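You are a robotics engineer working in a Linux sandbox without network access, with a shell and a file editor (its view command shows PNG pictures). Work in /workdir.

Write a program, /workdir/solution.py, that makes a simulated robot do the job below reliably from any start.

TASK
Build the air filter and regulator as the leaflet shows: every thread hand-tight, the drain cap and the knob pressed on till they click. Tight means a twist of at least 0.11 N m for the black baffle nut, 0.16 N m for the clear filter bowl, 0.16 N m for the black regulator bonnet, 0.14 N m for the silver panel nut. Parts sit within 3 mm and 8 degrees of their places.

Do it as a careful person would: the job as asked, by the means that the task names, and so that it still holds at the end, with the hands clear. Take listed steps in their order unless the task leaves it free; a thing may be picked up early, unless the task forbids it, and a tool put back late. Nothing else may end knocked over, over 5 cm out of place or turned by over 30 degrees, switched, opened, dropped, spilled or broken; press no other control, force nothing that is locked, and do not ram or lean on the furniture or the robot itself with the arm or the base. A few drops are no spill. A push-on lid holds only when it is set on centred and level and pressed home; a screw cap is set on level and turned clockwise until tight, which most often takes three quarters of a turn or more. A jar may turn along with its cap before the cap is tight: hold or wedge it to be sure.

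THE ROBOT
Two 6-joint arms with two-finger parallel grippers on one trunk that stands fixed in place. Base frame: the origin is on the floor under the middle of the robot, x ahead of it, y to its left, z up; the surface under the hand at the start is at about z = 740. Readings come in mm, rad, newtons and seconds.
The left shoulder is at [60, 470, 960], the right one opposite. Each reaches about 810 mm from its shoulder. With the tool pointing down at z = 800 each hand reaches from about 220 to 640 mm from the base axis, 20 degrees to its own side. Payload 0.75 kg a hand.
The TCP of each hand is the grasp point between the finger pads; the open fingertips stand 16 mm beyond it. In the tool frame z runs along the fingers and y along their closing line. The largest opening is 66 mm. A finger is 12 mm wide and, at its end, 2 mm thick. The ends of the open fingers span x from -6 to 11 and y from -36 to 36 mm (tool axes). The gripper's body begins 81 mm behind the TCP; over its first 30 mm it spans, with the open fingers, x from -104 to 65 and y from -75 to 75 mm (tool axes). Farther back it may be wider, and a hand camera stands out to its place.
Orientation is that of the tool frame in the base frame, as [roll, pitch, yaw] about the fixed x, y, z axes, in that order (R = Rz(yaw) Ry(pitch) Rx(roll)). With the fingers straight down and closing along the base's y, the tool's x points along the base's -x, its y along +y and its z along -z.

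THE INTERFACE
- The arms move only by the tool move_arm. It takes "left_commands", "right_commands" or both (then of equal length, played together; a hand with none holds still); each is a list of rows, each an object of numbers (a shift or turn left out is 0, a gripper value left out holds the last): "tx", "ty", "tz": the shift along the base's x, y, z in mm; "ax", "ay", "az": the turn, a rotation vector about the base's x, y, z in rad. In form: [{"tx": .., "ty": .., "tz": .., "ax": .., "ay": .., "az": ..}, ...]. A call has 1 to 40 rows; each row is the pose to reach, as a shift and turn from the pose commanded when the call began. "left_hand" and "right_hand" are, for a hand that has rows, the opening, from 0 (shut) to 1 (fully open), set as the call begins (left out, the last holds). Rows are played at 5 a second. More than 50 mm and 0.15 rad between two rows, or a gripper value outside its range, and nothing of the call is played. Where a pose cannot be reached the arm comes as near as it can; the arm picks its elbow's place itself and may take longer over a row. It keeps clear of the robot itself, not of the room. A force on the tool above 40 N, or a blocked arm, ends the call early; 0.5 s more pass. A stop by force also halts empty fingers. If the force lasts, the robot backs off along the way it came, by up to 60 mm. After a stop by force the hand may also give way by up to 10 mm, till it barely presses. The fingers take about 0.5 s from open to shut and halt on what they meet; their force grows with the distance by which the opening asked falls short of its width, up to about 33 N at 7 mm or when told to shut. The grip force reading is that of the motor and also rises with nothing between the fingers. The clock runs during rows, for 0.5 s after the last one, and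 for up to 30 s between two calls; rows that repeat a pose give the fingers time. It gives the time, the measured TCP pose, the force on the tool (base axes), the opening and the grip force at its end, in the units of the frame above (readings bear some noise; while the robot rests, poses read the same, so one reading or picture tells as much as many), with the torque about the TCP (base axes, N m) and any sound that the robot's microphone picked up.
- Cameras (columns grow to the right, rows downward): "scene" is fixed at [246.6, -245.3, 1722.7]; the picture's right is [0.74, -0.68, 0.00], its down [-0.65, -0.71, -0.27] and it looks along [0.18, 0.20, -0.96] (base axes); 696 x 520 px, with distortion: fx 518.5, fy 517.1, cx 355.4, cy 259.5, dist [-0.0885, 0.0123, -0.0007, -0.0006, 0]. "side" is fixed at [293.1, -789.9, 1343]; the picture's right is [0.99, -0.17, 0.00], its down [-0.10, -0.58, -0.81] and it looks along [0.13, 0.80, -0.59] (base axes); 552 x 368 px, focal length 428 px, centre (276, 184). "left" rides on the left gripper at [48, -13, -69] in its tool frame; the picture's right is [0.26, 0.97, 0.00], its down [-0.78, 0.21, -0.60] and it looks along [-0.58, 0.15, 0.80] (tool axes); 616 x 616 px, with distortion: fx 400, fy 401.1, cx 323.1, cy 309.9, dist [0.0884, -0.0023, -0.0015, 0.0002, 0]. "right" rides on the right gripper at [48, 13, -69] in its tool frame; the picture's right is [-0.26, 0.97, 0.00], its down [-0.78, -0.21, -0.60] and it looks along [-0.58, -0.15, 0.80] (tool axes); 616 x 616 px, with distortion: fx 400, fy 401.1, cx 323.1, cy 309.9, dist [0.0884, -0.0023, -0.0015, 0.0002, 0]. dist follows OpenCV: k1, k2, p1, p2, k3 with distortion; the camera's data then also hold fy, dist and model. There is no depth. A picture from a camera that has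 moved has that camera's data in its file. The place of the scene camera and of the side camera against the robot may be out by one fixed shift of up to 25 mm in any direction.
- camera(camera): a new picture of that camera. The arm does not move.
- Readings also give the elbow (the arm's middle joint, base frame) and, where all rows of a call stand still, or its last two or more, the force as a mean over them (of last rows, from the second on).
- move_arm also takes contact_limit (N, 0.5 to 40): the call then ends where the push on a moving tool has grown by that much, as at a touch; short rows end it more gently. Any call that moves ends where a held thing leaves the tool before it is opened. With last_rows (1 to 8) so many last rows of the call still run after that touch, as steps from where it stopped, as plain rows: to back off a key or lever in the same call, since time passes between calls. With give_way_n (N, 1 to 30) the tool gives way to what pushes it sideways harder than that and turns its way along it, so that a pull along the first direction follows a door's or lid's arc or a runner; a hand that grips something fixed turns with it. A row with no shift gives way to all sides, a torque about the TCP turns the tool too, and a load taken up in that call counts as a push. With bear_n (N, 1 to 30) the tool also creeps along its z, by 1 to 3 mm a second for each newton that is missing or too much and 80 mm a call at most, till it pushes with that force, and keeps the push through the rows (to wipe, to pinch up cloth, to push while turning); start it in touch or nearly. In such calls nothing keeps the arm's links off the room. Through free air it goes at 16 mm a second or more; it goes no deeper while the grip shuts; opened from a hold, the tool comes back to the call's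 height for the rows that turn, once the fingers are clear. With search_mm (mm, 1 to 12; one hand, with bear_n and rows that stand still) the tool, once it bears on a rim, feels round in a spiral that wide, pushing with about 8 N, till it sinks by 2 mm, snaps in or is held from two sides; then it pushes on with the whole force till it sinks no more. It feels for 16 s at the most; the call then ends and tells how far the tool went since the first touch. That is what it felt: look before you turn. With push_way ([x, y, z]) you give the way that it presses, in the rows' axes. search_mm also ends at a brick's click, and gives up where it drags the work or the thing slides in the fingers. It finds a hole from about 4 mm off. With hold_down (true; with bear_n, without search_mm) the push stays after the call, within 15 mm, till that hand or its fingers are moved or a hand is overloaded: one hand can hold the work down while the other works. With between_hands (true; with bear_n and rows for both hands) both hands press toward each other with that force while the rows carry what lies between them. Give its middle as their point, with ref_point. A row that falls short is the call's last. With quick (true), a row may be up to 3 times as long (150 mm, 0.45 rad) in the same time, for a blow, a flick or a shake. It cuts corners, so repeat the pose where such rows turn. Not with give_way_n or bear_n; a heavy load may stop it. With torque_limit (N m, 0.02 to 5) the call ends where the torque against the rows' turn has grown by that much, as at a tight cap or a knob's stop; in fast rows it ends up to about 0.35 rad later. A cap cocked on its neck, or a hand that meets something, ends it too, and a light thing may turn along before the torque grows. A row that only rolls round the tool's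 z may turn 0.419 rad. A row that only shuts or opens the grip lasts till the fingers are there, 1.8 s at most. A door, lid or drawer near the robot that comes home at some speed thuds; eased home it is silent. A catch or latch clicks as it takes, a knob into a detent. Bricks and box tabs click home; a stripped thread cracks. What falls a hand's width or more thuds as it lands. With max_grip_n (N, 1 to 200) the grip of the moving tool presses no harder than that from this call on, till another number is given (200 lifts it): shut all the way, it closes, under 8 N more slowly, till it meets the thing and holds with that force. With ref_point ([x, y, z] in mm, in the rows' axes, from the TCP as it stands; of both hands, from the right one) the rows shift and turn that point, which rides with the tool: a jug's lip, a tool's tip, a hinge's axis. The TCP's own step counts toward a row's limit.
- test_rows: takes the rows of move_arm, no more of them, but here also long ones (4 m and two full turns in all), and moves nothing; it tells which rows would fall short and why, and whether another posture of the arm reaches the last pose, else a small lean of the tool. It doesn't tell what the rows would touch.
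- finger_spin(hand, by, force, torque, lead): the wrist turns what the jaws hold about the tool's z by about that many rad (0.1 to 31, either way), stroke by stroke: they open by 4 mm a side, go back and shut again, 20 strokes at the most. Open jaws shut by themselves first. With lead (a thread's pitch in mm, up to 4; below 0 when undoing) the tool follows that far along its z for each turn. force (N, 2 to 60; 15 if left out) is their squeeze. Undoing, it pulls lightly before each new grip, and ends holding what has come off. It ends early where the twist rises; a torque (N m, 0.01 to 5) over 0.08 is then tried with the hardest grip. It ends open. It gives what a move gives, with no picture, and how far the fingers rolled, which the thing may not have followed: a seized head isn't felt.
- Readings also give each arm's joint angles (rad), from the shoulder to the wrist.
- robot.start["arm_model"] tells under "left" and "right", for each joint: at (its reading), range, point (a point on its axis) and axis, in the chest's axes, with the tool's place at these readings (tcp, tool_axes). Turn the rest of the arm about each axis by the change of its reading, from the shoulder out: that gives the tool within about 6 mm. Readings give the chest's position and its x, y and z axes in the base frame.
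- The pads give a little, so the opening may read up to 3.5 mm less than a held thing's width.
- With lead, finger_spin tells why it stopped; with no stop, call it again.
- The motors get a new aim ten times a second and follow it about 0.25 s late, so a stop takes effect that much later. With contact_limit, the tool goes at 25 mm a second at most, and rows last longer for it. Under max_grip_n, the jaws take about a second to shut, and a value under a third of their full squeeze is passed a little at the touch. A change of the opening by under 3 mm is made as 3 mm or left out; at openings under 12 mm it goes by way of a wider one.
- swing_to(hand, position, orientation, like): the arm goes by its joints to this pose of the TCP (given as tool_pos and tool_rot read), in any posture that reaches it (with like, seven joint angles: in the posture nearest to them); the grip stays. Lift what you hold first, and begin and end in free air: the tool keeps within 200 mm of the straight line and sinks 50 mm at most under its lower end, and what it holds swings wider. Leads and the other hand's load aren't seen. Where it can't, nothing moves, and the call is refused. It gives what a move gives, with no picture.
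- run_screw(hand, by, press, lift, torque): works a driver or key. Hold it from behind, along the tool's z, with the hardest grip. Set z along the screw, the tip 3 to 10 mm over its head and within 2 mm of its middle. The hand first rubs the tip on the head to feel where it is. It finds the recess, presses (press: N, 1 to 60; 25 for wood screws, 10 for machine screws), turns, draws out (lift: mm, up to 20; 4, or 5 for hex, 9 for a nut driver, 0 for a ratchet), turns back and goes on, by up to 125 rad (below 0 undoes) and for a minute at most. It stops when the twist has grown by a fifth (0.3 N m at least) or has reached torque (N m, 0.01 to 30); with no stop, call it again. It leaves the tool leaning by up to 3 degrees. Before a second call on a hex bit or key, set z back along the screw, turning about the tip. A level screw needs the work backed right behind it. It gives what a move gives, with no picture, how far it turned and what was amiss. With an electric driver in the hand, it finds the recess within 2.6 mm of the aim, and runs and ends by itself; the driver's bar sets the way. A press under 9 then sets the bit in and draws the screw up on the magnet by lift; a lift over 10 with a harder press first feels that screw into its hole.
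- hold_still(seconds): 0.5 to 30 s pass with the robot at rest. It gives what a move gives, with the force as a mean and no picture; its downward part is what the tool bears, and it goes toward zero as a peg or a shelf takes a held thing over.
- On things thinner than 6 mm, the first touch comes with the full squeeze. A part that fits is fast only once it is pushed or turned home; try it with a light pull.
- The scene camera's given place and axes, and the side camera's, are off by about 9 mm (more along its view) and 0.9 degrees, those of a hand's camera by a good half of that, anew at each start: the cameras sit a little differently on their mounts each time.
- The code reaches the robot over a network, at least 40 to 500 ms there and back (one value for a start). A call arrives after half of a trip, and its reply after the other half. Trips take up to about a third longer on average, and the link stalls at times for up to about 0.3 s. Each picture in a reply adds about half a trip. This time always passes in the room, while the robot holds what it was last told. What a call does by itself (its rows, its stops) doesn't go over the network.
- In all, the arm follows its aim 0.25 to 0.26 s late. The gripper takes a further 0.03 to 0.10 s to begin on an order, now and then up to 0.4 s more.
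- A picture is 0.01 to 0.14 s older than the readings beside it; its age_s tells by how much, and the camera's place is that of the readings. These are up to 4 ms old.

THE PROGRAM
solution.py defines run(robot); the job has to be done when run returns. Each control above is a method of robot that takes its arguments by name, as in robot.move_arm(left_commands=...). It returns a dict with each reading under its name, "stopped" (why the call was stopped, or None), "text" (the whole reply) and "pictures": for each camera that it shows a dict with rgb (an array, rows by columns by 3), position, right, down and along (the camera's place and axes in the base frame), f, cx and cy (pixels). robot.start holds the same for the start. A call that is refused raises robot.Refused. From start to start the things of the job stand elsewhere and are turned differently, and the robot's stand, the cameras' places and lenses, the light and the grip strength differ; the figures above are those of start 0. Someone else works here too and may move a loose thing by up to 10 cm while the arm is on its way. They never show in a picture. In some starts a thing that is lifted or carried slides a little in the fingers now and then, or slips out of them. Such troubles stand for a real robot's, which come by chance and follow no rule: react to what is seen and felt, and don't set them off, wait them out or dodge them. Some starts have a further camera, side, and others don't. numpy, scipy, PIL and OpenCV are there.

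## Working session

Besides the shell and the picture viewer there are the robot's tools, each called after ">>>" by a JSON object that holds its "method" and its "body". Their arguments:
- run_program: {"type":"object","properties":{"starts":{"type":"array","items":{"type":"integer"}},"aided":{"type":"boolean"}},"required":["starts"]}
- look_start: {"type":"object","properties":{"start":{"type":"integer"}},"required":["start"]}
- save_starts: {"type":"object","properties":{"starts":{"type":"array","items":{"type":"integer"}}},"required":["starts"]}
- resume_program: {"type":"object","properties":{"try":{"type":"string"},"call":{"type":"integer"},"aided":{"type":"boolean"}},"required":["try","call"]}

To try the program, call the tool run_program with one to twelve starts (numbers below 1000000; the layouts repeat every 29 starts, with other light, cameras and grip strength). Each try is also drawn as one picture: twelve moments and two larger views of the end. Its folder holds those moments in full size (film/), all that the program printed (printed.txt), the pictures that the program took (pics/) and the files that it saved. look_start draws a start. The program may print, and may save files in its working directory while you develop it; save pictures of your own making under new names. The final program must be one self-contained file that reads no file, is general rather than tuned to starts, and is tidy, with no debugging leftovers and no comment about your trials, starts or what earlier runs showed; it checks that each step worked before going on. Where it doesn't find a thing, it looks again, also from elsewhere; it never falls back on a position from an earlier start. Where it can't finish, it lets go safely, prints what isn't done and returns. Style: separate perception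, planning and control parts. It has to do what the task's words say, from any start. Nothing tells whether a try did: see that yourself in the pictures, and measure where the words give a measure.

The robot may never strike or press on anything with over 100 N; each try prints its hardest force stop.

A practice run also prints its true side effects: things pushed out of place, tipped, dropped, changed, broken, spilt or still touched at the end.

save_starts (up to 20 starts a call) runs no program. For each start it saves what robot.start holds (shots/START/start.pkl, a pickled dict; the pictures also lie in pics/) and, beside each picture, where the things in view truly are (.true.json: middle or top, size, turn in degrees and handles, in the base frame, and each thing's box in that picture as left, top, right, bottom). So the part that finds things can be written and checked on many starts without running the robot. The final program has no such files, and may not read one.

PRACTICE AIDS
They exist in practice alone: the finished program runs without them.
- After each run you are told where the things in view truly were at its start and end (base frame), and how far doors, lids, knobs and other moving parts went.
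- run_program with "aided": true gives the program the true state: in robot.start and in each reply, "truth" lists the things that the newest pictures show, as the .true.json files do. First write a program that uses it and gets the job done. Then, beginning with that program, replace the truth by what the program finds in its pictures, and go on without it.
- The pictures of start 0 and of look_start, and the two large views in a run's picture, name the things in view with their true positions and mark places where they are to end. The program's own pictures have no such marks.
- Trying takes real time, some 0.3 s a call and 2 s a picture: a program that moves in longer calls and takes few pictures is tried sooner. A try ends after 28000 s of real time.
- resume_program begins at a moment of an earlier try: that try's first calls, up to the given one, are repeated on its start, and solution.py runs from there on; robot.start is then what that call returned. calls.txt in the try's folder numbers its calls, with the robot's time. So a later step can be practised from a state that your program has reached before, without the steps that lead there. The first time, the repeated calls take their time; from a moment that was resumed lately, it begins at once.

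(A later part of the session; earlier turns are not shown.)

```bash
cd /workdir && cat src/45_finding.py src/50_planning.py
```

```text
# =====================================================================================
# Perception: finding the parts that lie about. What differs from the bare mat and table is
# matched with each part's silhouette in the ways it can rest, then with its edges and colour.
# Poses are in the body's frame. Colours are logarithms of red, green and blue, less the mat's.
# =====================================================================================

WOOD = np.array([0.28, 0.02, -0.21], np.float32)
GROUND = np.array([column for shape in [WORK_AREA, *BODY_SHAPES[:2], STANDS[0]]
                   for column in shape.columns(np.eye(4))])
LEANS = np.radians([18, 29, 40])


def paint(canvas, picture, shapes, pose, origin=(0, 0)):
    """Adds the silhouette of shapes that have this pose before the camera."""
    for lump in (lump for shape in shapes for lump in shape.lumps):
        points = apply(pose, lump)
        points = points[points[:, 2] > 4]
        if len(points) > 2:
            pixels = np.clip(picture.project(points) - origin, -3000, 3000)
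            cv2.fillConvexPoly(canvas, cv2.convexHull(np.rint(pixels * 8).astype(np.int32)), 1, shift=3)
    return canvas


@lru_cache(maxsize=None)
def disc(radius):
    return cv2.getStructuringElement(cv2.MORPH_ELLIPSE, (2 * radius + 1,) * 2)


def grown(mask, pixels):
    return cv2.dilate(mask.astype(np.uint8), disc(pixels)) > 0


def within(block, points):
    return ((points > block.low) & (points < block.high))[..., :2].all(-1)


def likeness(kind, colours):
    """From 0 to 1, how well colours go with a part."""
    own = np.array(kind.colours)
    change = colours[..., None, :] - own
    hue = change.std(-1) / (0.07 + 0.25 * own.std(-1))
    return np.exp(-(hue ** 2 + (change.mean(-1) / (0.7 if kind.shiny else 0.4)) ** 2) / 2).max(-1)


@dataclass
class Rest:
    """A way in which a part may lie: how it is turned, on what, and how sure that makes its pose."""
    kind: Kind
    rotation: np.ndarray
    ground: float
    spread: tuple
    leaning: bool = False

    @cached_property
    def level(self):
        """The height of the part's middle."""
        return self.ground - ((self.kind.shape.rings - UP * self.kind.height / 2) @ self.rotation[2]).min()

    def along(self, eye, ray):
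        middle = eye + ray * (self.level - eye[2]) / min(ray[2], -0.05)
        return frame(middle - self.rotation[:, 2] * self.kind.height / 2, self.rotation)

    def odds(self, pose):
        """Near 1 for a pose that is usual, not sunk into the ground, and borne by it."""
        points = apply(pose, self.kind.shape.rings.reshape(-1, 3))
        outside = np.maximum(beside(GROUND, points), points[:, 2:] - GROUND[:, 6])
        if self.leaning:
            unborne = outside[:, 1].min() - 1
        else:
            unborne = beside(GROUND[GROUND[:, 6] == self.ground], apply(pose, UP * self.kind.height / 2)).min()
        return (1.0 if self.rotation[2, 2] > 0.7 else 0.8) * np.exp(-(max(-outside.min() - 1.5, unborne, 0) / 5) ** 2)


def rests_near(kind, point, tilts):
    """The ways in which a part may rest about here, in lists of those that differ only a little."""
    around = point + about_z(np.arange(8) * np.pi / 4)[:, :, 0] * (10 + 0.3 * kind.height)
    grounds = np.where(beside(GROUND, np.vstack([around, point])) <= 0, GROUND[:, 6], -np.inf).max(1)
    count = 18 if kind.height > 50 else 12
    for ground, tilt in product(np.unique(grounds[np.isfinite(grounds)]), tilts):
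        if np.sin(tilt) < 0.01:
            yield [Rest(kind, about_y(tilt), ground, (3, 3, 0.6, 0.006, 0.006, 0))]
        else:
            yield [Rest(kind, about_z(heading) @ about_y(tilt), ground, (3, 3, 0.8, 0.04, 0.04, 0.17))
                   for heading in np.arange(count // 2 if kind.reversible else count) * 2 * np.pi / count]
    outward = (point - np.clip(point, MAT.low + kind.radius, MAT.high - kind.radius))[:2]
    if min(tilts, default=1) < 0.01 and max(kind.radius - 10, 0) < np.linalg.norm(outward) < 2 * kind.radius + 10:
        yield [Rest(kind, about_z(np.arctan2(*outward[::-1])) @ about_y(lean), WORK_AREA.high[2],
                    (3, 3, 1.5, 0.12, 0.12, 0), leaning=True) for lean in LEANS]


@dataclass
class Find:
    rest: Rest
    pose: np.ndarray
    merit: float
    close: bool = False

    @property
    def middle(self):
        return apply(self.pose, UP * self.rest.kind.height / 2)

    def overlaps(self, other):
        mine, theirs = (np.array(find.rest.kind.shape.columns(find.pose)) for find in (self, other))
        return beside(mine, theirs).min() < 0 or beside(theirs, mine).min() < 0


class Clutter:
    """What a hand's picture shows besides the mat, the table and all that is known."""

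    def __init__(self, scene, hand, picture):
        self.picture, camera = picture, scene.hands[hand].camera
        self.body = scene.body.seen_from(camera)
        self.blockers = scene.blockers(hand, None)
        size = picture.rgb.shape[:2]
        self.eye = inverse(self.body)[:3, 3]
        self.rays = picture.rays(np.indices(size)[::-1].reshape(2, -1).T).reshape(*size, 3) @ self.body[:3, :3]
        on_mat, on_table = (self.eye + self.rays * (self.eye[2] - top) / np.maximum(-self.rays[..., 2:], 1e-3)
                            for top in (MAT.high[2], WORK_AREA.high[2]))
        mat = within(MAT, on_mat)
        wood = within(WORK_AREA, on_table) & ~mat & ~within(MAT, on_table)
        self.scale = picture.focal[0] / (self.eye[2] - MAT.high[2])

        model = scene.hands[hand]
        self.hidden = paint(np.zeros(size, np.uint8), picture, model.tool.shapes, model.tool.seen_from(camera)) > 0
        known = paint(np.zeros(size, np.uint8), picture, LEAFLET + STANDS[1:], self.body)
        for shape, pose in self.blockers:
            paint(known, picture, [] if shape is MAT_CORE else [shape], pose)
        self.open = ~grown(known, 3) & (mat | within(WORK_AREA, on_table))
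        margin = int(1.5 + 1.5 * self.scale)
        mat, wood = ~grown(~mat, margin), ~grown(~wood, margin)

        self.colour = np.log(cv2.GaussianBlur(picture.rgb.astype(np.float32), (0, 0), 0.8) + 6)
        self.colour -= self.light(mat & self.open, wood & self.open)
        hue = WOOD - WOOD.mean()
        woodiness = np.where(mat | wood, wood, np.clip(self.colour @ hue / (hue @ hue), 0, 1)).astype(np.float32)
        oddness = self.oddness(self.colour - woodiness[..., None] * WOOD, np.where(mat, 0.045, 0.11), 0.65)
        self.odd = np.where(self.open, np.clip(oddness - 0.5, 0, 1), 0.5).astype(np.float32)

    @staticmethod
    def oddness(change, tint, shade):
        """Over 1 where a change of colour is more than shade or grain can make."""
        brighter = change.mean(-1)
        hue = np.linalg.norm(change - brighter[..., None], axis=-1)
        return np.hypot(hue / (tint + 0.12 * np.abs(brighter)), brighter / np.where(brighter > 0, 0.27, shade))

    def light(self, mat, wood):
        """The colour that the mat would have at each pixel."""
        bare = np.where(wood[..., None], self.colour - WOOD, self.colour)[::4, ::4]
        ground = (mat | wood)[::4, ::4]
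        light = np.median(bare[ground], axis=0) if ground.any() else np.zeros(3)
        for tint, span in ((0.16, 60), (0.1, 30), (0.07, 16)):
            weight = (ground & (self.oddness(bare - light, tint, 0.3) < 1.0)).astype(np.float32)
            blur = partial(cv2.GaussianBlur, ksize=(0, 0), sigmaX=span * self.scale / 4)
            light = (blur(bare * weight[..., None]) + 0.02 * light) / (blur(weight) + 0.02)[..., None]
        return cv2.resize(light.astype(np.float32), self.colour.shape[1::-1])

    def shows(self, points, radius):
        """Whether each of these places is in clear and near view, with so much room round it."""
        points = apply(self.body, points)
        pixels = np.rint(self.picture.project(points)).astype(int)
        inside = self.picture.contains(pixels) & (points[:, 2] > 0) & (np.linalg.norm(points, axis=1) < 430)
        room = cv2.distanceTransform(np.pad(~self.hidden, 1).astype(np.uint8), cv2.DIST_L2, 3)
        pixels[~inside] = 0
        return inside & (room[pixels[:, 1], pixels[:, 0]] * points[:, 2] > radius * self.picture.focal[0])

    def patches(self):
        """The pixels (columns and rows) of each odd patch that is large enough for a part."""
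        odd = cv2.medianBlur(self.odd, 5) > 0.5
        count, labels = cv2.connectedComponents(grown(odd, 2).astype(np.uint8))
        pixels, labels = np.argwhere(odd)[:, ::-1], labels[odd]
        patches = (pixels[labels == label] for label in range(1, count))
        return [patch for patch in patches if len(patch) > 25 * self.scale ** 2]

    def silhouette(self, kind, pose):
        """A part's silhouette with a border, and the pixel at which the middle of that is."""
        seen = self.body @ pose
        middle = apply(seen, UP * kind.height / 2)
        pixel = np.rint(self.picture.project(middle)).astype(int)
        half = int(min(np.abs(self.picture.project(apply(seen, kind.shape.rings)) - pixel).max(), 300)) + 5
        canvas = np.zeros((2 * half + 1,) * 2, np.uint8)
        return paint(canvas, self.picture, [kind.shape], seen, pixel - half), pixel

    @staticmethod
    def around(image, low, high, fill):
        """The part of an image from one pixel to another, filled out where it has none."""
        size = np.array(image.shape[1::-1])
        first, last = np.clip(low, 0, size), np.clip(high + 1, 0, size)
        part = np.full((*(high + 1 - low)[::-1], *image.shape[2:]), fill, image.dtype)
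        if (last > first).all():
            (a, b), (c, d) = first - low, last - low
            part[b:d, a:c] = image[first[1]:last[1], first[0]:last[0]]
        return part

    @staticmethod
    def rims(inside):
        """A band within a silhouette's edge, and one outside it."""
        width = max(3, len(inside) // 30)
        return (inside - cv2.erode(inside, disc(width)),
                cv2.dilate(inside, disc(width + 1)) - cv2.dilate(inside, disc(1)))

    def match(self, rest, low, high):
        """Where between two pixels a part's rim best has odd pixels inside it and plain ones outside."""
        middle = (low + high) // 2
        inside, _ = self.silhouette(rest.kind, rest.along(self.eye, self.rays[middle[1], middle[0]]))
        inner, outer = (band.astype(np.float32) / max(int(band.sum()), 1) for band in self.rims(inside))
        half = len(inside) // 2
        merits = cv2.matchTemplate(self.around(self.odd, low - half, high + half, 0.5), inner - outer, cv2.TM_CCORR)
        row, column = np.unravel_index(merits.argmax(), merits.shape)
        return Find(rest, rest.along(self.eye, self.rays[low[1] + row, low[0] + column]), float(merits.max()))

    def looks_like(self, kind, pose):
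        """How much the pixels in and round a part's silhouette speak for it."""
        inside, pixel = self.silhouette(kind, pose)
        odd, open_, colour = (self.around(image, pixel - len(inside) // 2, pixel + len(inside) // 2, 0)
                              for image in (self.odd, self.open, self.colour))
        inner, outer = (odd[(band > 0) & open_] for band in self.rims(inside))
        weights = cv2.erode(inside, disc(1)) * open_ * odd ** 2
        if min(len(inner), len(outer), weights.sum()) < 8:
            return 0.0
        shown = len(inner) / self.rims(inside)[0].sum()
        return float(np.sqrt(max(inner.mean() - outer.mean(), 0) * shown)
                     * likeness(kind, np.average(colour, (0, 1), weights)))

    def confirmed(self, find):
        """The find with its pose fitted to the edges, and a merit that counts them too."""
        rest, axes = find.rest, np.kron(np.eye(2), self.body[:3, :3])
        sighting = EdgeFit(self.picture, [rest.kind.shape], self.blockers).best(
            self.body @ find.pose, axes @ np.diag(np.square(rest.spread)) @ axes.T)
        if sighting is None:
            return Find(rest, find.pose, 0.0)
        pose = inverse(self.body) @ sighting.pose
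        edges = max(sighting.merit - 0.35, 0) / 0.5 * (1 - np.exp(-sighting.samples / 30))
        return Find(rest, pose, self.looks_like(rest.kind, pose) * edges * rest.odds(pose))

    def finds_at(self, patch, kind, tilts):
        low, high = patch.min(0), patch.max(0)
        ray = self.rays[tuple((low + high)[::-1] // 2)]
        point = self.eye + ray * (min(kind.radius, kind.height / 2) - 8 - self.eye[2]) / min(ray[2], -0.05)
        radius = kind.radius * self.picture.focal[0] / np.linalg.norm(point - self.eye)
        if (likeness(kind, self.colour[patch[:, 1], patch[:, 0]]) > 0.2).sum() > 0.45 * radius ** 2:
            for rests in rests_near(kind, point, tilts):
                find = max((self.match(rest, low, high) for rest in rests), key=lambda find: find.merit)
                if find.merit > 0.12 and self.looks_like(kind, find.pose) * find.rest.odds(find.pose) > 0.18:
                    yield self.confirmed(find)

    def finds(self, kinds, closely=None):
        """All that may be one of these parts, or with closely all near that spot. Away from
        it, odd ways to lie are tried only where standing explains little."""
        finds, thorough = [], closely is not None
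        for patch in self.patches():
            if thorough:
                spot = apply(self.body, closely)
                apart = np.linalg.norm(patch - self.picture.project(spot), axis=1).min()
                if apart * spot[2] > 25 * self.picture.focal[0]:
                    continue
            standing = [find for kind in kinds for find in self.finds_at(patch, kind, kind.rests[:1])]
            best = max(standing, key=lambda find: find.merit, default=None)
            finds += standing
            if (thorough or best is None or best.merit < 0.5
                    or self.silhouette(best.rest.kind, best.pose)[0].sum() < 0.6 * len(patch)):
                finds += [find for kind in kinds for find in self.finds_at(patch, kind, kind.rests[1:])]
        return finds


def sorted_out(finds, least):
    """The best finds such that no part is found twice and no two in the same place."""
    chosen = []
    for find in sorted(finds, key=lambda find: -find.merit):
        if find.merit > least and not any(find.rest.kind is other.rest.kind or find.overlaps(other) for other in chosen):
            chosen.append(find)
    return chosen


# =====================================================================================
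# Planning: where the gripper has room, and how a part gets from where it is to its seat
# =====================================================================================

TILTS = np.radians(np.arange(-180, 180, 5))
SPINS = np.radians(np.arange(0, 360, 10))
PLAIN_MANNERS = np.array([(spin, 0, 0) for spin in SPINS])  # spin, further tilt and cant
ALL_MANNERS = np.radians(list(product(range(0, 360, 5), (0, 2.5), range(-36, 37, 12))))


class Obstacles:
    """The room, the body and the known parts, as upright columns. Parts may be thought away, or built in."""

    def __init__(self, scene, without=(), built=()):
        things = [(ROOM_SHAPES, np.eye(4)), (BODY_SHAPES + STANDS + LEAFLET + [STUD_ROOM], scene.body.pose)]
        things += [(part.shapes, part.pose) for part in scene.parts if part.known and part not in without]
        things += [(part.shapes, scene.seat_of(part.kind)) for part in built]
        self.columns = np.array([column for shapes, pose in things for shape in shapes
                                 for column in shape.columns(pose)], np.float32)

    def distance(self, points):
        """How far each point is from the nearest column, up to 30 mm."""
        points, nearest = points.astype(np.float32), np.full(points.shape[:-1], 30, np.float32)
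        middle = points.reshape(-1, 3).sum(0) / max(nearest.size, 1)
        spread = np.linalg.norm(points[..., :2] - middle[:2], axis=-1).max(initial=0)
        for column in self.columns[beside(self.columns, middle) < spread + 30]:
            low = points[..., 2] < column[6] + 30
            off, above = beside(column, points[low])[:, 0], points[low][:, 2] - column[6]
            nearest[low] = np.minimum(nearest[low], np.where(off > 0, np.hypot(off, np.maximum(above, 0)), above))
        return nearest


@lru_cache(maxsize=None)
def gripper_skin(hand, opening):
    """Points on the gripper, and how much room each wants."""
    fingers = [shape.skin(9) for shape in finger_shapes(opening)]
    points = np.vstack(fingers + [shape.skin(14) for shape in GRIPPER_SHAPES[hand]])
    points = points[points[:, 2] > -150]
    return points, np.clip(0.06 * (17 - points[:, 2]), 0.2, 5)


def crowding(obstacles, hand, opening, tools):
    """The cost of having the gripper in each of these poses."""
    def room(points, tools):
        return obstacles.distance(points @ np.swapaxes(tools[:, :3, :3], 1, 2) + tools[:, None, :3, 3])

    points, wanted = gripper_skin(hand, round(opening))
    cost, tips = np.full(len(tools), np.inf), points[:, 2] > 10
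    hopeful = (room(points[::17], tools) > wanted[::17] - 1.5).all(1)
    spare = room(points, tools[hopeful]) - wanted
    lack = np.maximum(-spare.min(1), 0)
    cost[hopeful] = (2 * np.exp(-spare[:, ~tips].min(1) / 4) + np.exp(-spare[:, tips].min(1) / 1.5)
                     + np.where(lack < 1.5, 4 * lack, np.inf))
    return cost


def strain(angles):
    """The cost of an arm's posture: it is least sure when stretched, or with its wrist wound up."""
    cost = (6 * np.maximum(1.1 - angles[..., 2], 0) ** 2 + 4 * np.maximum(0.5 - angles[..., 4], 0) ** 2
            + 0.05 * (angles[..., 3] ** 2 + angles[..., 5] ** 2))
    return np.where(joint_room(angles) > 0, cost, np.inf)


@dataclass
class Grasp:
    """The tool leans from the part's axis by the tilt, toward the spin. With a cant, the closing
    line is not square to the axis, and the part swings round as the fingers shut."""
    hand: str
    hold: Hold
    tilt: float
    spin: float
    cant: float = 0.0

    @property
    def opening(self):
        return min(self.hold.width + self.hold.room, FULL_OPENING)

    @property
    def pinch(self):
        """The point of the part's axis at the height of the hold, in the tool's frame."""
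        across = TIP_MIDDLE + np.copysign(self.hold.across, self.tilt + 0.01)
        return np.stack(np.broadcast_arrays(across, self.hold.aside, 17 - self.hold.depth), -1)

    @property
    def tool(self):
        """In the part's frame."""
        return (frame(UP * self.hold.height, about_z(self.spin))
                @ frame((0, -self.hold.aside, 0), about_x(self.cant) @ about_y(np.pi - self.tilt))
                @ frame(-self.pinch * [1, 0, 1]))


class Access:
    """How well a part in some pose can be taken or left: costs by hand, hold, tilt and manner."""

    def __init__(self, scene, obstacles, pose, holds, manners=PLAIN_MANNERS, lift=40.0, tilts=(-4, 4)):
        self.holds, self.pose, self.manners = holds, pose, manners
        self.costs = np.full((len(HANDS), len(holds), len(TILTS), len(manners)), np.inf)
        spin, nod, cant = np.broadcast_to(manners.T[:, None], (3, *self.costs.shape[2:]))
        tilt = TILTS[:, None] + nod
        for (i, hand), (j, hold) in product(enumerate(HANDS), enumerate(holds)):
            grasps = Grasp(hand, hold, tilt, spin, cant)
            tools = pose @ grasps.tool
            lean, slope = np.arccos(np.clip(-tools[..., 2, 2], -1, 1)), np.abs(tools[..., 2, 1])
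            cost = lean ** 2 + 10 * slope ** 2 + 10 * cant ** 2 + hold.dislike
            fit = ((lean < 1.1) & (slope < 0.6) & (tilt > tilts[0]) & (tilt < tilts[1])
                   & (np.abs(cant) * hold.width < 7) & (np.abs(tilt) >= hold.tilts[0]) & (np.abs(tilt) < hold.tilts[1]))
            for rise in (0, lift):
                cost[fit] += strain(scene.hands[hand].angles_for(shifted(tools[fit], rise * UP))) / 2
                fit &= np.isfinite(cost)
            self.costs[i, j][fit] = cost[fit] + crowding(obstacles, hand, grasps.opening, tools[fit])
        self.best = self.costs.min(-1)

    def grasp(self, index):
        hand, hold, tilt = index
        spin, nod, cant = self.manners[self.costs[index].argmin()]
        return Grasp(HANDS[hand], self.holds[hold], TILTS[tilt] + nod, spin, cant)


def access_where_it_lies(scene, obstacles, part):
    """In plain ways if they are easy, else in all ways, and if need be with a snug hold."""
    holds = part.kind.holds
    snug = [replace(hold, depth=1, room=5, dislike=hold.dislike + 1.5) for hold in holds]
    tried = []
    for options in ((holds, PLAIN_MANNERS), (holds, ALL_MANNERS), (snug, ALL_MANNERS)):
        tried.append(Access(scene, obstacles, part.pose, *options))
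        if tried[-1].best.min() < 3.5:
            break
    return min(tried, key=lambda access: access.best.min())


class Carry:
    """The best way to take a part from one pose and leave it in another."""

    EFFORT = 1.5

    def __init__(self, source, goal, to_seat=False):
        costs = source.best + goal.best
        index = np.unravel_index(costs.argmin(), costs.shape)
        self.cost, self.to_seat = costs[index] + self.EFFORT, to_seat
        self.take, self.leave, self.goal = source.grasp(index), goal.grasp(index), goal


def free_places(scene, obstacles, kind, rotations, count):
    """Poses in which a part, turned in one of these ways, could rest at roomy spots of the mat."""
    grid = np.array(list(product(np.arange(-160, 50, 12), np.arange(-270, 310, 12), [0])))
    grid = apply(scene.body.pose, grid[(grid > MAT.low + kind.reach)[:, :2].all(1)
                                       & (grid < MAT.high - kind.reach)[:, :2].all(1)])
    standing = obstacles.columns[obstacles.columns[:, 6] > MAT_TOP + 2]
    room = beside(standing, grid).min(1)
    for _ in range(count):
        spot = grid[room.argmax()].copy()
        room[np.linalg.norm(grid - spot, axis=1) < 70] = 0
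        for rotation in rotations:
            pose = Rest(kind, rotation, MAT_TOP, ()).along(spot, -UP)
            if beside(standing, apply(pose, kind.shape.rings)).min() > 10:
                yield pose


def best_carry(scene, kind, here, obstacles, to_seat):
    """The next carry on a part's way to its seat: there at once, or to stand or lie on the mat."""
    access, least = partial(Access, scene, obstacles, holds=kind.holds), here.best.min()
    if np.isinf(least):
        return None
    seat = access(scene.seat_of(kind, kind.seat + kind.proud), lift=kind.entry - kind.seat + 15, tilts=(-0.3, 0.9))
    totals, stands = {}, []
    if to_seat:
        carry = Carry(here, seat, to_seat)
        totals[carry] = carry.cost
    side = about_y(min(kind.rests, key=lambda tilt: abs(tilt - np.pi / 2)))
    for rotations, count, enough in (([np.eye(3)], 5, 5), (about_z(np.arange(8) * np.pi / 4) @ side, 3, 11)):
        if min(totals.values(), default=np.inf) < least + enough:
            break
        places = [access(pose) for pose in free_places(scene, obstacles, kind, rotations, count)]
        for place in places:
            onward = [Carry(place, stand).cost + Carry(stand, seat).cost for stand in stands]
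            carry = Carry(here, place)
            totals[carry] = carry.cost + min(Carry(place, seat).cost, place.best.min() + 14, *onward)
        stands = places
    return min((carry for carry in totals if np.isfinite(carry.cost)), key=totals.get, default=None)


def plan_carry(scene, part, to_seat=True):
    obstacles = Obstacles(scene, [part])
    return best_carry(scene, part.kind, access_where_it_lies(scene, obstacles, part), obstacles, to_seat)


def plan_clearing(scene, part):
    """A carry that takes a part from where the growing assembly would come to bar it, if it lies there."""
    before = scene.parts[:scene.parts.index(part)]
    later = Access(scene, Obstacles(scene, [part, *before], before), part.pose, part.kind.holds).best.min()
    if later < 3.5:
        return None
    here = access_where_it_lies(scene, Obstacles(scene, [part]), part)
    if here.best.min() > later - 0.5:
        return None
    return best_carry(scene, part.kind, here, Obstacles(scene, [part], before), to_seat=False)


def plan_stroke(scene, part):
    """The grasps, in clockwise order, of the widest easy stroke that turns a part on its thread."""
    kind = part.kind
    holds = [Hold(hold.height - hold.depth, hold.width, 0, across=0) for hold in kind.holds if not hold.aside]
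    access = Access(scene, Obstacles(scene, [part]), scene.seat_of(kind), holds, lift=12, tilts=(-0.01, 0.9))
    worths = 4.5 - np.minimum(access.costs, 100)
    runs = [sum(np.roll(worths, back, -1) for back in range(count)) for count in range(4, 15)]
    extra, hand, hold, tilt, first = np.unravel_index(np.argmax(runs), np.shape(runs))
    if np.max(runs) < -50:
        raise Setback("there is no room to turn it")
    return [Grasp(HANDS[hand], holds[hold], TILTS[tilt], spin)
            for spin in SPINS[first] - np.arange(0, SPINS[extra + 3] + 0.02, 0.12)]


def plan_push(scene, part):
    access = Access(scene, Obstacles(scene, [part]), scene.seat_of(part.kind), [part.kind.push],
                    lift=25, tilts=(0.15, 0.7))
    if np.isinf(access.best.min()):
        raise Setback("there is no room to press it")
    return access.grasp(np.unravel_index(access.best.argmin(), access.best.shape))


def cruise_height(scene, held):
    """The height of the tool at which it, and what it holds, pass over everything."""
    top = max([scene.body.pose[2, 3] + STUD_TOP] + [
        column[-1] for part in scene.parts if part.known and part is not held
        for column in part.kind.shape.columns(part.pose)])
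    return top + 45 + (0 if held is None else np.linalg.norm(held.seen_from(held.parent)[:3, 3]))


def flight(model, goal, height):
    """Joint angles that take a tool straight up to the height, across, and straight down to the goal."""
    def climb(tool):
        rise = max(height - tool[2, 3], 0)
        return shifted(tool, np.outer(np.linspace(0, rise, int(rise / 25) + 2), UP))

    up, down = climb(model.tool.pose), climb(goal)[::-1]
    ends = model.angles_for(np.array([up[-1], down[0]]))
    across = model.truly_at(np.linspace(*ends, int(np.abs(ends[1] - ends[0]).max() / 0.12) + 2))
    across[:, 2, 3] = np.maximum(across[:, 2, 3], np.linspace(*across[[0, -1], 2, 3], len(across)))
    poses = np.concatenate([up, across, down])
    moves = np.r_[False, np.abs(np.diff(poses, axis=0)).max((1, 2)) > 0.02]
    return np.clip(model.angles_for(poses[moves] if moves.any() else poses[-1:]), *JOINT_RANGE)


def plan_view(scene, hand, point, distance, elevation, heading=None):
    """A tool pose from which its camera sees a point above the fingers, as near to the wish as may be."""
    model, obstacles = scene.hands[hand], Obstacles(scene)
    outward = np.arctan2(*(point - SHOULDER[hand])[1::-1])
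    wish = outward if heading is None else heading
    far, tilt, spin = (grid.ravel() for grid in np.meshgrid(
        distance * np.array([1, 1.15, 1.35, 1.7]), np.radians(np.arange(-25, 66, 5)),
        outward + np.radians(np.arange(-70, 71, 10))))
    camera = model.camera.seen_from(model.tool)
    sight = camera[:3, :3] @ unit([0, -0.36, 1])
    tools = frame(point, tool_axes(spin, tilt)) @ frame(-camera[:3, 3] - np.outer(far, sight))
    steepness = np.arcsin(-(tools[:, :3, :3] @ sight)[:, 2])
    cost = (0.3 * strain(model.angles_for(tools)) + 8 * (steepness - elevation) ** 2
            + 2 * wrap(spin - wish) ** 2 + 3 * (far / distance - 1))
    order = np.argsort(cost)
    points, _ = gripper_skin(hand, round(FULL_OPENING))
    for index in order[np.isfinite(cost[order])]:
        if obstacles.distance(apply(tools[index], points)).min() > 22:
            return tools[index]
    raise Setback("no camera can be brought to look there")


def search_spots():
    """Places in the body's frame that cover where a part may lie."""
    low, high = WORK_AREA.low + [20, 120, 0], WORK_AREA.high - [40, 20, 0]
    spots = np.array(list(product(*np.linspace(low[:2], high[:2], 21).T, [0])))
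    return spots[beside(GROUND[2:3], spots)[:, 0] > 5]


def next_spot(spots, last):
    """Where to look so as to see the most spots, above all those near where something last was."""
    def nearness(points, span):
        return np.exp(-(np.linalg.norm(spots[:, None] - points, axis=2) / span) ** 4)

    worth = 1 + (100 * nearness(np.array(last), 120).max(1) if last else 0.002 * (spots[:, 1] + 450))
    return spots[(worth @ nearness(spots, 150)).argmax()]


def parking(hand):
    return frame(SHOULDER[hand] + [230, 90 * SENSE[hand], 60], tool_axes(0.35 * SENSE[hand], 0.2))


def way_in(scene, kind, height):
    """A part's pose at some height: over what guides it at first, and on the true axis in the end."""
    goal, guide = scene.seat_of(kind, height), scene.guide_of(kind)
    if guide is None:
        return goal
    aside = (apply(guide.pose, UP * guide.kind.height) - goal[:3, 3]) * [1, 1, 0]
    return shifted(goal, aside * np.clip((height - kind.seat) / (kind.entry - kind.seat - 3), 0, 1))


def aligned(tool, part, goal):
    """Where a tool must be for a part, which now has this pose with it, to stand at the goal."""
    tool = swung(tool, part[:3, 3], turn_between(part[:3, 2], goal[:3, 2]))
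    return shifted(tool, goal[:3, 3] - part[:3, 3])
```

```bash
cd /workdir && cat src/60_control.py src/65_search.py src/70_handling.py src/80_job.py
```

```text
# =====================================================================================
# Control: the arms
# =====================================================================================

def usual_lags(angles):
    """How far each joint rests from its aim after falling, and after rising."""
    out = (UPPER_ARM * np.sin(angles[1] + ELBOW_BEND) + FOREARM * np.sin(angles[1] + angles[2])) / 1000
    return np.array([[3, 8 + 73 * out, 13.5, 3, 3.5, 3.2], [-2.4, -9 + 28 * out, 0, -3, -2.5, -3]]) / 1000


class Arm:
    """Moves a hand to true poses. Each joint trails its aim by a lag that depends on the way
    it last moved, so the aim is led by that much, and the lags are learnt as it goes."""

    def __init__(self, robot, scene, hand):
        self.robot, self.scene, self.hand, self.model = robot, scene, hand, scene.hands[hand]
        self.learnt = np.zeros((2, 6))
        self.aim, self.reply, self.adrift, self.clicked = None, robot.start, True, False
        self.held = self.grasp = self.origin = None

    @property
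    def pose(self):
        return self.model.tool.pose

    def take(self, reply):
        self.reply = reply
        self.clicked |= any(sound in reply["text"] for sound in ("heard: snap", "heard: click"))
        self.scene.follow(reply)

    def look(self):
        return Picture(self.robot.camera(camera=self.hand)["pictures"][self.hand])

    def swing(self, angles):
        """Goes through free air to these angles, after which the aim is known exactly."""
        tool = tool_at(self.hand, angles)
        place = {"position": tool[:3, 3].round(1).tolist(),
                 "orientation": Rotation.from_matrix(tool[:3, :3]).as_euler("xyz").round(3).tolist()}
        self.take(self.robot.swing_to(hand=self.hand, like=np.insert(angles, 2, 0).tolist(), **place))
        rotation = Rotation.from_euler("xyz", place["orientation"]).as_matrix()
        self.aim, self.adrift = joints_for(self.hand, frame(place["position"], rotation)), False

    def paced(self, aims, pace):
        """The aims with more in between, so that no row is too long."""
        rows, last = [], self.aim
        for aim in aims:
            for count in range(1, 200):
                between = np.linspace(last, aim, count + 1)
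                tools = tool_at(self.hand, between)
                steps = np.array([difference(*pair) for pair in zip(tools[1:], tools)])
                if (np.linalg.norm(steps.reshape(-1, 2, 3), axis=2) < [pace, 0.14]).all():
                    break
            rows.extend(between[1:])
            last = aim
        return rows

    def play(self, aims, pace=45, **options):
        aims = self.paced(aims, pace)
        while aims:
            origin = tool_at(self.hand, self.aim)
            steps = (difference(tool_at(self.hand, aim), origin) for aim in aims[:40])
            rows = [dict(zip(("tx", "ty", "tz", "ax", "ay", "az"), step.tolist()))
                    for step in takewhile(lambda step: np.linalg.norm(step[3:]) < 2.8, steps)]
            self.take(self.robot.move_arm(**{self.hand + "_commands": rows}, **options))
            self.aim, aims = aims[len(rows) - 1], aims[len(rows):]
            if any(words in self.reply["text"] for words in ("commanded pose is now", "out of reach")):
                self.aim, self.adrift = self.model.angles - usual_lags(self.model.angles).mean(0), True
                raise Setback(self.reply["stopped"] or "the arm fell short")

    def follow(self, path, rest=2, pace=45, learn=0.25, **options):
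        """Leads the joints along a path of angles. Nothing should be learnt from one that ends in touch."""
        last, joints = self.model.angles, np.arange(6)
        lag, rising, asked, aims = last - self.aim, np.zeros(6, int), np.zeros(6, bool), []
        for angles in path:
            moving = np.abs(angles - last) > 3e-4
            rising, asked = np.where(moving, angles > last, rising), asked | moving
            wanted = np.where(asked, (usual_lags(angles) + self.learnt)[rising, joints], lag)
            if np.abs(wanted - lag).max() > 0.012:
                aims.append(last - lag - 0.8 * (wanted - lag))
            lag, last = wanted, np.where(moving, angles, last)
            aims.append(last - lag)
        self.play(aims + aims[-1:] * rest, pace, **options)
        if not self.adrift:
            self.learnt[rising, joints] += learn * asked * np.clip(self.model.angles - last, -0.01, 0.01)

    def slide(self, goal, stride=20.0, **how):
        """Moves the tool in a straight line."""
        start = self.pose
        step = difference(goal, start)
        count = int(max(np.linalg.norm(step[:3]) / stride, np.linalg.norm(step[3:]) / 0.12)) + 1
        line = np.array([nudged(start, step * share) for share in np.arange(1, count + 1) / count])
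        self.follow(self.model.angles_for(line), **how)

    def reach(self, goal):
        """Slides through free air until the tool is very near the goal."""
        for _ in range(4):
            if np.linalg.norm(difference(self.pose, goal) * np.repeat([1, 30], 3)) < 0.8:
                break
            self.slide(goal, stride=8, learn=0.7)
            self.trace(difference(self.pose, goal))

    def push(self, force, point, over):
        """Adds a downward force at a point of the tool, by straining each joint as much as that
        takes, and steers the point back over a place."""
        jacobian = tool_jacobian(self.hand, self.model.angles)
        wrench = -force / 1000 * np.r_[UP, np.cross(self.pose[:3, :3] @ point, UP)]
        astray = np.r_[(apply(self.pose, point) - over)[:2], np.zeros(4)]
        self.play([self.aim + jacobian.T @ wrench / STIFFNESS - 0.5 * np.linalg.solve(jacobian, astray)] * 3, pace=4)

    def fly(self, goal):
        height = cruise_height(self.scene, self.held)
        if self.adrift:
            self.slide(shifted(self.pose, UP * max(height - self.pose[2, 3], 0)))
            self.swing(np.clip(self.model.angles, *JOINT_RANGE))
        self.follow(flight(self.model, goal, height))

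    def park(self):
        if np.linalg.norm(self.pose[:3, 3] - parking(self.hand)[:3, 3]) > 40:
            self.fly(parking(self.hand))

    def grips(self, hold):
        """Whether the shut fingers are about as far apart as this hold makes them."""
        return max(hold.width - 4.5, 0.8) < self.model.opening < hold.width + 4

    def set_fingers(self, opening, force=200):
        if abs(opening - self.model.opening) < 1 and self.held is None:
            return
        self.play([self.aim] * (7 if force < 200 else 3),
                  **{self.hand + "_hand": float(opening / FULL_OPENING), "max_grip_n": force})


# =====================================================================================
# Control: looking for things
# =====================================================================================

class Crew:
    """Both arms, and the looking that they do."""

    SURE, LIKELY, POSSIBLE = 0.45, 0.22, 0.1

    def __init__(self, robot):
        self.robot, self.scene = robot, Scene(robot.start)
        self.arms = {hand: Arm(robot, self.scene, hand) for hand in HANDS}
        self.upset = False

    def other(self, arm):
        return next(other for other in self.arms.values() if other is not arm)

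    def pictures(self, arms):
        """New pictures by hand, from which it has been taken in where the body is."""
        pictures = {arm.hand: arm.look() for arm in arms}
        self.scene.sight_in(pictures, self.scene.body, 0.6)
        return pictures

    def look(self, arms, part):
        """Takes in where a part is, and says how many of these hands' cameras showed it as expected."""
        return self.scene.sight_in(self.pictures(arms), part)

    def wake(self):
        """Finds how the cameras sit on the hands, where the body is, and how true the arms are."""
        scene = self.scene
        for hand, arm in self.arms.items():
            mounted = scene.sight_fingers(hand, Picture(self.robot.start["pictures"][hand]))
            arm.swing(joints_for(hand, parking(hand)))
            if not mounted:
                scene.sight_fingers(hand, arm.look())
        if not any(scene.sight_body_from_afar(Picture(self.robot.camera(camera="scene")["pictures"]["scene"]))
                   for _ in range(3)):
            raise Setback("the body is nowhere to be seen")
        for hand, arm in self.arms.items():
            self.other(arm).park()
            for distance, elevation, heading in ((330, 1.0, None), (250, 0.6, 0)):
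                arm.fly(plan_view(scene, hand, apply(scene.body.pose, 50 * UP), distance, elevation, heading))
                self.pictures([arm])

    def view(self, spot, distance, elevation):
        """What a camera sees of a spot in the body's frame."""
        point = apply(self.scene.body.pose, spot)
        arm = min(self.arms.values(), key=lambda arm: np.linalg.norm(point - SHOULDER[arm.hand]))
        self.other(arm).park()
        arm.set_fingers(FULL_OPENING)
        arm.fly(plan_view(self.scene, arm.hand, point, distance, elevation))
        return Clutter(self.scene, arm.hand, self.pictures([arm])[arm.hand])

    def search(self, parts):
        """Looks for parts, first where they were, until each has shown well or no place is left."""
        scene, kinds = self.scene, [part.kind for part in parts]
        last = [apply(inverse(scene.body.pose), part.middle) * [1, 1, 0] for part in parts if part.known]
        for part in parts:
            part.known = False
        spots, finds, leads = search_spots(), [], list(last)
        for _ in range(20 + len(parts)):
            chosen = sorted_out(finds, self.POSSIBLE)
            doubtful = [find.middle for find in chosen if not find.close and (find.merit < self.SURE or last)]
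            all_likely = sum(find.merit > self.LIKELY for find in chosen) == len(parts)
            if leads or doubtful and (all_likely or not len(spots)):
                spot = leads.pop() if leads else doubtful[-1]
                clutter = self.view(spot, 175, 1.1)
                finds = [find for find in finds if np.linalg.norm((find.middle - spot)[:2]) > 25]
                for find in clutter.finds(kinds, closely=spot):
                    find.close = np.linalg.norm((find.middle - spot)[:2]) < 45
                    finds.append(find)
            elif len(spots) and not all_likely:
                spot = next_spot(spots, last)
                clutter = self.view(spot, 320, 1.35)
                finds += clutter.finds(kinds)
                spots = spots[~clutter.shows(spots, 20) & (np.linalg.norm(spots - spot, axis=1) > 50)]
            else:
                break
        for find in sorted_out(finds, self.POSSIBLE):
            part = parts[kinds.index(find.rest.kind)]
            part.lies(scene, find.pose, find.rest.spread)
        self.trace("found", self.found(parts, finds))


# =====================================================================================
# Control: taking parts, carrying them and setting them on
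# =====================================================================================

class Handler(Crew):
    SLIDE = np.array([1.5, 0.3, 2.0, 0.012, 0.05, 0.012])  # of a part in the fingers, in the tool's axes

    def pick(self, part, grasp):
        arm, kind = self.arms[grasp.hand], part.kind
        top = max(column[-1] for column in kind.shape.columns(part.pose))
        over = top - apply(part.pose, UP * grasp.hold.height)[2]
        self.other(arm).park()
        arm.set_fingers(grasp.opening)
        arm.fly(shifted(part.pose @ grasp.tool, UP * (over + 35)))
        if not self.look([arm], part):
            raise Setback("it is not where it was")
        for height in (over + 12, 4):
            arm.slide(shifted(part.pose @ grasp.tool, UP * height), stride=8, learn=0.5)
            self.look([arm], part)
        arm.reach(part.pose @ grasp.tool)
        arm.set_fingers(0, kind.squeeze)
        self.trace("pick", grasp, arm.model.opening)
        if not arm.grips(grasp.hold):
            raise Setback("the fingers did not get hold of it")
        arm.held, arm.grasp, arm.origin = part, grasp, part.pose
        self.scene.pinched(arm.hand, part, grasp.pinch, grasp.hold.width)
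        arm.slide(shifted(arm.pose, UP * 25), stride=8)
        self.find_held(arm, [arm])

    def find_held(self, arm, lookers):
        """Sees how a part sits in the fingers, where it may have slid."""
        pictures = self.pictures(lookers)
        for scale, support in ((1, 0.55), (3, 0.55)):
            arm.model.pinch.loosen(scale * self.SLIDE)
            if self.scene.sight_in(pictures, arm.held, support):
                self.trace("held", scale, difference(arm.model.pinch.correction, np.eye(4)))
                return pictures
        raise Setback("it does not show between the fingers")

    def bring(self, arm, goal, **how):
        arm.slide(aligned(arm.pose, arm.held.pose, goal), **how)

    def carry(self, arm, grasp, goal):
        tool = goal @ grasp.tool
        arm.fly(aligned(tool, tool @ arm.held.seen_from(arm.model.tool), goal))

    def release(self, arm):
        part, arm.held = arm.held, None
        self.scene.let_go(part, (0.7, 0.7, 1.5, 0.02, 0.02, 0))
        arm.set_fingers(arm.grasp.opening)
        arm.slide(shifted(arm.pose, UP * 30), stride=8)

    def set_down(self, arm, grasp, goal):
        self.other(arm).park()
        self.carry(arm, grasp, shifted(goal, 25 * UP))
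        arm.model.pinch.loosen(self.SLIDE)
        self.look([arm], arm.held)
        self.bring(arm, shifted(goal, 5 * UP), stride=8, learn=0.5)
        self.bring(arm, shifted(goal, -0.5 * UP), stride=2, learn=0)
        self.release(arm)

    def watch(self, arm, kind, spin):
        """Sets the other hand's camera to look across what an arm does at a seat."""
        helper = self.other(arm)
        point = self.scene.seat_of(kind, kind.entry)[:3, 3]
        helper.set_fingers(FULL_OPENING)
        helper.fly(plan_view(self.scene, helper.hand, point, 230, 0.35, spin - SENSE[arm.hand] * np.pi / 2))

    def set_on(self, arm, grasp):
        """Lines the held part up under both cameras, lowers it as far as it goes by itself, and leaves it."""
        part, kind, scene = arm.held, arm.held.kind, self.scene
        guide, lookers = scene.guide_of(kind), [arm, self.other(arm)]
        self.carry(arm, grasp, scene.seat_of(kind, kind.entry + 22))
        self.watch(arm, kind, np.arctan2(*(arm.pose[:3, 3] - SHOULDER[arm.hand])[1::-1]))
        for _ in range(4):
            for above in (9, 3, 3):
                pictures = self.find_held(arm, lookers) if above > 3 else self.pictures(lookers)
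                for thing in filter(None, [guide, part if above == 3 else None]):
                    scene.sight_in(pictures, thing)
                arm.reach(aligned(arm.pose, part.pose, way_in(scene, kind, kind.entry + above)))
            self.trace("at", self.off(part), guide and self.off(guide))
            if self.lower(arm, lookers):
                self.release(arm)
                return
            self.bring(arm, way_in(scene, kind, kind.entry + 9), stride=4)
        raise Setback("it does not go on")

    def lower(self, arm, lookers):
        """Lowers the held part step by step, and says whether it went down."""
        part, kind, scene = arm.held, arm.held.kind, self.scene
        first, last = kind.entry - kind.seat, kind.proud + (-1 if kind.twist else 1.2)
        for above in np.r_[np.arange(first - 5, last + 6, -10), last + 3, last]:
            self.bring(arm, way_in(scene, kind, kind.seat + above), stride=3, learn=0)
            if above in (first - 5, last + 3):
                arm.model.pinch.loosen(self.SLIDE / 2)
                self.look(lookers, part)
            reached = scene.on_seat(part)[0][2]
            self.trace("down", kind.seat + above, self.off(part), arm.reply[arm.hand + "_ft_force"])
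            if reached > above + 3.2:
                return reached < first - 40
        return True

    def find_on_stack(self, part, lookers):
        """Looks for a part about its seat, notes whether it sits as it should, and says whether it showed."""
        kind, pictures = part.kind, self.pictures(lookers)
        slack = 0 if part.home else kind.proud
        expected = frame(kind.axis + UP * (kind.seat + 0.8 * slack))
        tipping = 0.025 + 0.1 * slack / kind.radius
        spread = np.array([1.0, 1.0, 1.2 + 0.3 * slack, tipping, tipping, 0])
        for scale, support in ((1, 0.5), (3.5, 0.6)):
            part.lies(self.scene, expected, scale * spread)
            seen = self.scene.sight_in(pictures, part, support)
            if seen:
                break
        offset, lean = self.scene.on_seat(part)
        part.on = bool(seen and np.hypot(*offset[:2]) < 2.4 and offset[2] < slack + 2.5 and lean < 4 * tipping)
        part.home = part.on and (part.home or not kind.proud)
        self.trace("on", seen, part.on, self.off(part), self.tz(kind))
        return seen

    def examine(self, part):
        """Brings both cameras to a part's seat and looks for it there."""
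        point = self.scene.seat_of(part.kind, part.kind.seat + part.kind.height / 2)[:3, 3]
        for arm in self.arms.values():
            arm.park()
        for hand, arm in self.arms.items():
            arm.set_fingers(FULL_OPENING)
            arm.fly(plan_view(self.scene, hand, point, 230, 0.55))
        return self.find_on_stack(part, self.arms.values())


# =====================================================================================
# Control: making parts fast
# =====================================================================================

class Turning:
    """Turns a part down its thread stroke by stroke, until the motors show its twist."""

    def __init__(self, crew, part):
        self.crew, self.scene, self.part, self.kind = crew, crew.scene, part, part.kind
        self.stroke = plan_stroke(self.scene, part)
        self.arm, self.hold = crew.arms[self.stroke[0].hand], self.stroke[0].hold

    @property
    def gap(self):
        return self.scene.on_seat(self.part)[0][2]

    def tools(self, grasps, higher=0.0):
        pose = self.scene.seat_of(self.kind, self.kind.seat + self.gap + higher)
        return np.array([pose @ grasp.tool for grasp in grasps])

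    def stages(self, length):
        """Turns the hand on by stages while it stays on the axis, giving the index reached and the torque."""
        for reached in range(length, len(self.stroke), length):
            path = self.tools(self.stroke[reached + 1 - length:reached + 1], -0.7)
            self.arm.follow(self.arm.model.angles_for(path), rest=0, learn=0)
            yield reached, self.arm.reply[self.arm.hand + "_wrist_torque"][2]
            if np.linalg.norm(difference(self.arm.pose, path[-1])[:2]) > 3.5:
                break

    def go_back(self, reached):
        self.arm.set_fingers(self.stroke[0].opening)
        self.arm.follow(self.arm.model.angles_for(self.tools(self.stroke[reached - 1::-1])))

    def turn_once(self, grip, idle):
        """One stroke. Says whether it met the twist, beyond the idle torques of a stroke with open fingers."""
        self.arm.set_fingers(0, grip)
        if not self.arm.grips(self.hold):
            raise Setback("the fingers did not get hold of it")
        twists = []
        for reached, torque in self.stages(3 if self.gap < 2.5 or len(self.stroke) < 19 else 6):
            twists.append(torque - np.interp(reached, *idle))
            tight = (twists[-1] > 1.25 * self.kind.twist + 0.04
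                     or sum(twists[-3:]) > 3 * (1.1 * self.kind.twist + 0.015))
            if tight:
                break
        self.crew.trace("turn", grip, self.gap, np.round(100 * np.array(twists)).tolist(), self.arm.model.opening)
        self.go_back(reached)
        self.part.loosen((0.1, 0.1, 0.7, 0.002, 0.002, 0))
        return tight

    def tighten(self):
        """Says whether the twist was felt. Else the part is down and turns no farther in a hard grip."""
        arm, clear = self.arm, self.kind.height - self.hold.height + 12
        self.crew.trace("stroke", self.stroke[0], len(self.stroke))
        self.crew.other(arm).park()
        arm.set_fingers(self.stroke[0].opening)
        arm.fly(self.tools(self.stroke, clear)[0])
        self.crew.look([arm], self.part)
        arm.reach(self.tools(self.stroke)[0])
        idle = np.array(list(self.stages(3))).T
        self.go_back(int(idle[0, -1]))
        firm = seated = 0
        for count in range(60):
            grip = (7.5 + max(seated - 3, 0)) * self.kind.twist / (self.hold.width / 1000)
            firm = firm + 1 if self.turn_once(grip, idle) else 0
            if (firm or count % 2 or self.gap < 2) and not self.crew.look([arm], self.part) and self.gap > 2:
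                raise Setback("it is no longer on its thread")
            seated += self.gap < 0.5
            if firm >= 2 or seated > 8:
                break
        arm.slide(self.tools(self.stroke, clear)[0], stride=8)
        self.crew.trace("tight", firm, self.crew.off(self.part), self.crew.tz(self.kind))
        if self.gap > 1.5:
            raise Setback("it does not run down its thread")
        return firm >= 2


def press(crew, part):
    """Presses a part down with the fingertips: a ring until it is seated, a cap harder and harder until it clicks."""
    kind, scene, grasp = part.kind, crew.scene, plan_push(crew.scene, part)
    arm = crew.arms[grasp.hand]

    def tool(above):
        return shifted(scene.seat_of(kind, kind.seat + above), scene.on_seat(part)[0] * [0.5, 0.5, 0]) @ grasp.tool

    crew.other(arm).park()
    arm.set_fingers(grasp.opening)
    arm.fly(tool(kind.proud + 25))
    crew.look([arm], part)
    arm.slide(tool(kind.proud + 8), stride=8, learn=0.5)
    crew.look([arm], part)
    arm.reach(tool(kind.proud + 3))
    arm.clicked = False
    arm.slide(tool(0), stride=2, learn=0)
    touch = arm.aim
    for _ in range(12 if kind.clicks else 3):
        crew.trace("push", difference(arm.pose, tool(0))[:3], arm.reply[arm.hand + "_ft_force"])
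        if arm.clicked or arm.reply[arm.hand + "_ft_force"][2] > 33:
            break
        arm.push(3, grasp.pinch, apply(tool(0), grasp.pinch))
    arm.play([touch], pace=10)
    arm.slide(tool(kind.proud + 25), stride=8)
    part.lies(scene, frame(kind.axis + UP * kind.seat), (0.5, 0.5, 2, 0.04, 0.04, 0))
    seen = crew.look([arm], part)
    crew.trace("pressed", grasp, seen, crew.off(part), crew.tz(kind))
    if not arm.clicked and not (seen and scene.on_seat(part)[0][2] < (0.4 if kind.clicks else 2)):
        raise Setback("it did not go home")


# =====================================================================================
# The job
# =====================================================================================

class Job(Handler):
    TRIES = 8

    def work(self):
        for step in (self.build, self.empty_hands):
            try:
                step()
            except (Setback, self.robot.Refused) as trouble:
                print(f"Stopped: {trouble}")
        undone = [part.kind.name for part in self.scene.parts if not part.home]
        print("Not done: " + ", ".join(undone) if undone else "All parts are home.")

    def build(self):
        parts = self.scene.parts
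        self.persist("getting ready", self.wake)
        self.persist("looking round", self.search, parts)
        for part in parts:
            self.persist(part.kind.name, self.clear, part, tries=4, needed=False)
        for count, part in enumerate(parts, 1):
            self.check(count - 1)
            self.persist(part.kind.name, self.mount, parts[:count])

    def persist(self, name, step, *arguments, tries=TRIES, needed=True):
        """Does a step, and after each setback sorts itself out and tries again."""
        for _ in range(tries):
            try:
                if self.upset:
                    self.recover()
                return step(*arguments)
            except (Setback, self.robot.Refused) as trouble:
                print(f"Setback, {name}: {trouble}")
                self.upset = True
        if needed:
            raise Setback(f"gave up on: {name}")

    def clear(self, part):
        """Moves a part to an open place while it can still be reached."""
        if part.known and plan_clearing(self.scene, part):
            self.locate(part)
            carry = plan_clearing(self.scene, part)
            if carry:
                self.move(part, carry)

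    def mount(self, parts):
        """Sees to it that these parts are home, in their order."""
        for part in parts:
            if not part.on:
                self.fetch(part)
                self.check("on%d" % parts.index(part))
            if part.home:
                continue
            if part.kind.push:
                press(self, part)
            elif not Turning(self, part).tighten():
                print(f"The {part.kind.name} is down and turns no farther, but its twist could not be felt.")
            part.home = True
            self.review()
        if not all(part.home for part in parts):
            raise Setback("an earlier part has shifted")

    def fetch(self, part):
        """Brings a part from wherever it is onto its seat."""
        for _ in range(6):
            self.locate(part)
            if part.on:
                return
            carry = plan_carry(self.scene, part)
            if carry is None:
                self.move_neighbour(part)
            else:
                self.move(part, carry)
            if part.on:
                return
        raise Setback("it does not get to its seat")

    def locate(self, part):
        over_seat = part.known and np.hypot(*self.scene.on_seat(part)[0][:2]) < 20
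        if not (over_seat and self.examine(part)):
            self.search([part])
        if not part.known and not self.examine(part):
            raise Setback("it is nowhere to be seen")

    def move(self, part, carry):
        arm = self.arms[carry.take.hand]
        self.trace("carry", part.kind.name, carry.to_seat, carry.cost, carry.leave, self.off(part))
        self.pick(part, carry.take)
        if carry.to_seat:
            self.set_on(arm, carry.leave)
            self.find_on_stack(part, self.arms.values())
            if not part.on:
                raise Setback("it does not sit as it should")
        else:
            self.set_down(arm, carry.leave, carry.goal.pose)

    def move_neighbour(self, part):
        """Makes room for the fingers by taking away the nearest loose part."""
        def gap(other):
            return np.linalg.norm(other.middle - part.middle) - other.kind.reach - part.kind.reach

        near = [other for other in self.scene.parts if other is not part and other.known and not other.on]
        for other in takewhile(lambda other: gap(other) < 80, sorted(near, key=gap)):
            self.locate(other)
            carry = plan_carry(self.scene, other, to_seat=False)
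            if carry:
                return self.move(other, carry)
        raise Setback("there is no way to take it")

    def review(self):
        """Checks that the loose parts on top of each stack still sit as they should."""
        for axis in (REGULATOR, FILTER):
            for part in reversed([part for part in self.scene.parts if part.on and part.kind.axis is axis]):
                if not (part.home and part.kind.proud):
                    self.examine(part)
                if part.on:
                    break

    def empty_hands(self):
        """Puts a held part back where it was taken, and brings both hands clear."""
        for arm in self.arms.values():
            if arm.held is None:
                arm.set_fingers(min(arm.model.opening + 10, FULL_OPENING))
                continue
            arm.set_fingers(0, arm.held.kind.squeeze)
            if arm.model.opening > 0.4 * min(arm.grasp.hold.width, 8):
                self.set_down(arm, arm.grasp, arm.origin)
            else:
                self.release(arm)
        for arm in self.arms.values():
            arm.park()

    def recover(self):
        self.empty_hands()
        self.review()
        self.upset = False


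def run(robot):
    Job(robot).work()
```

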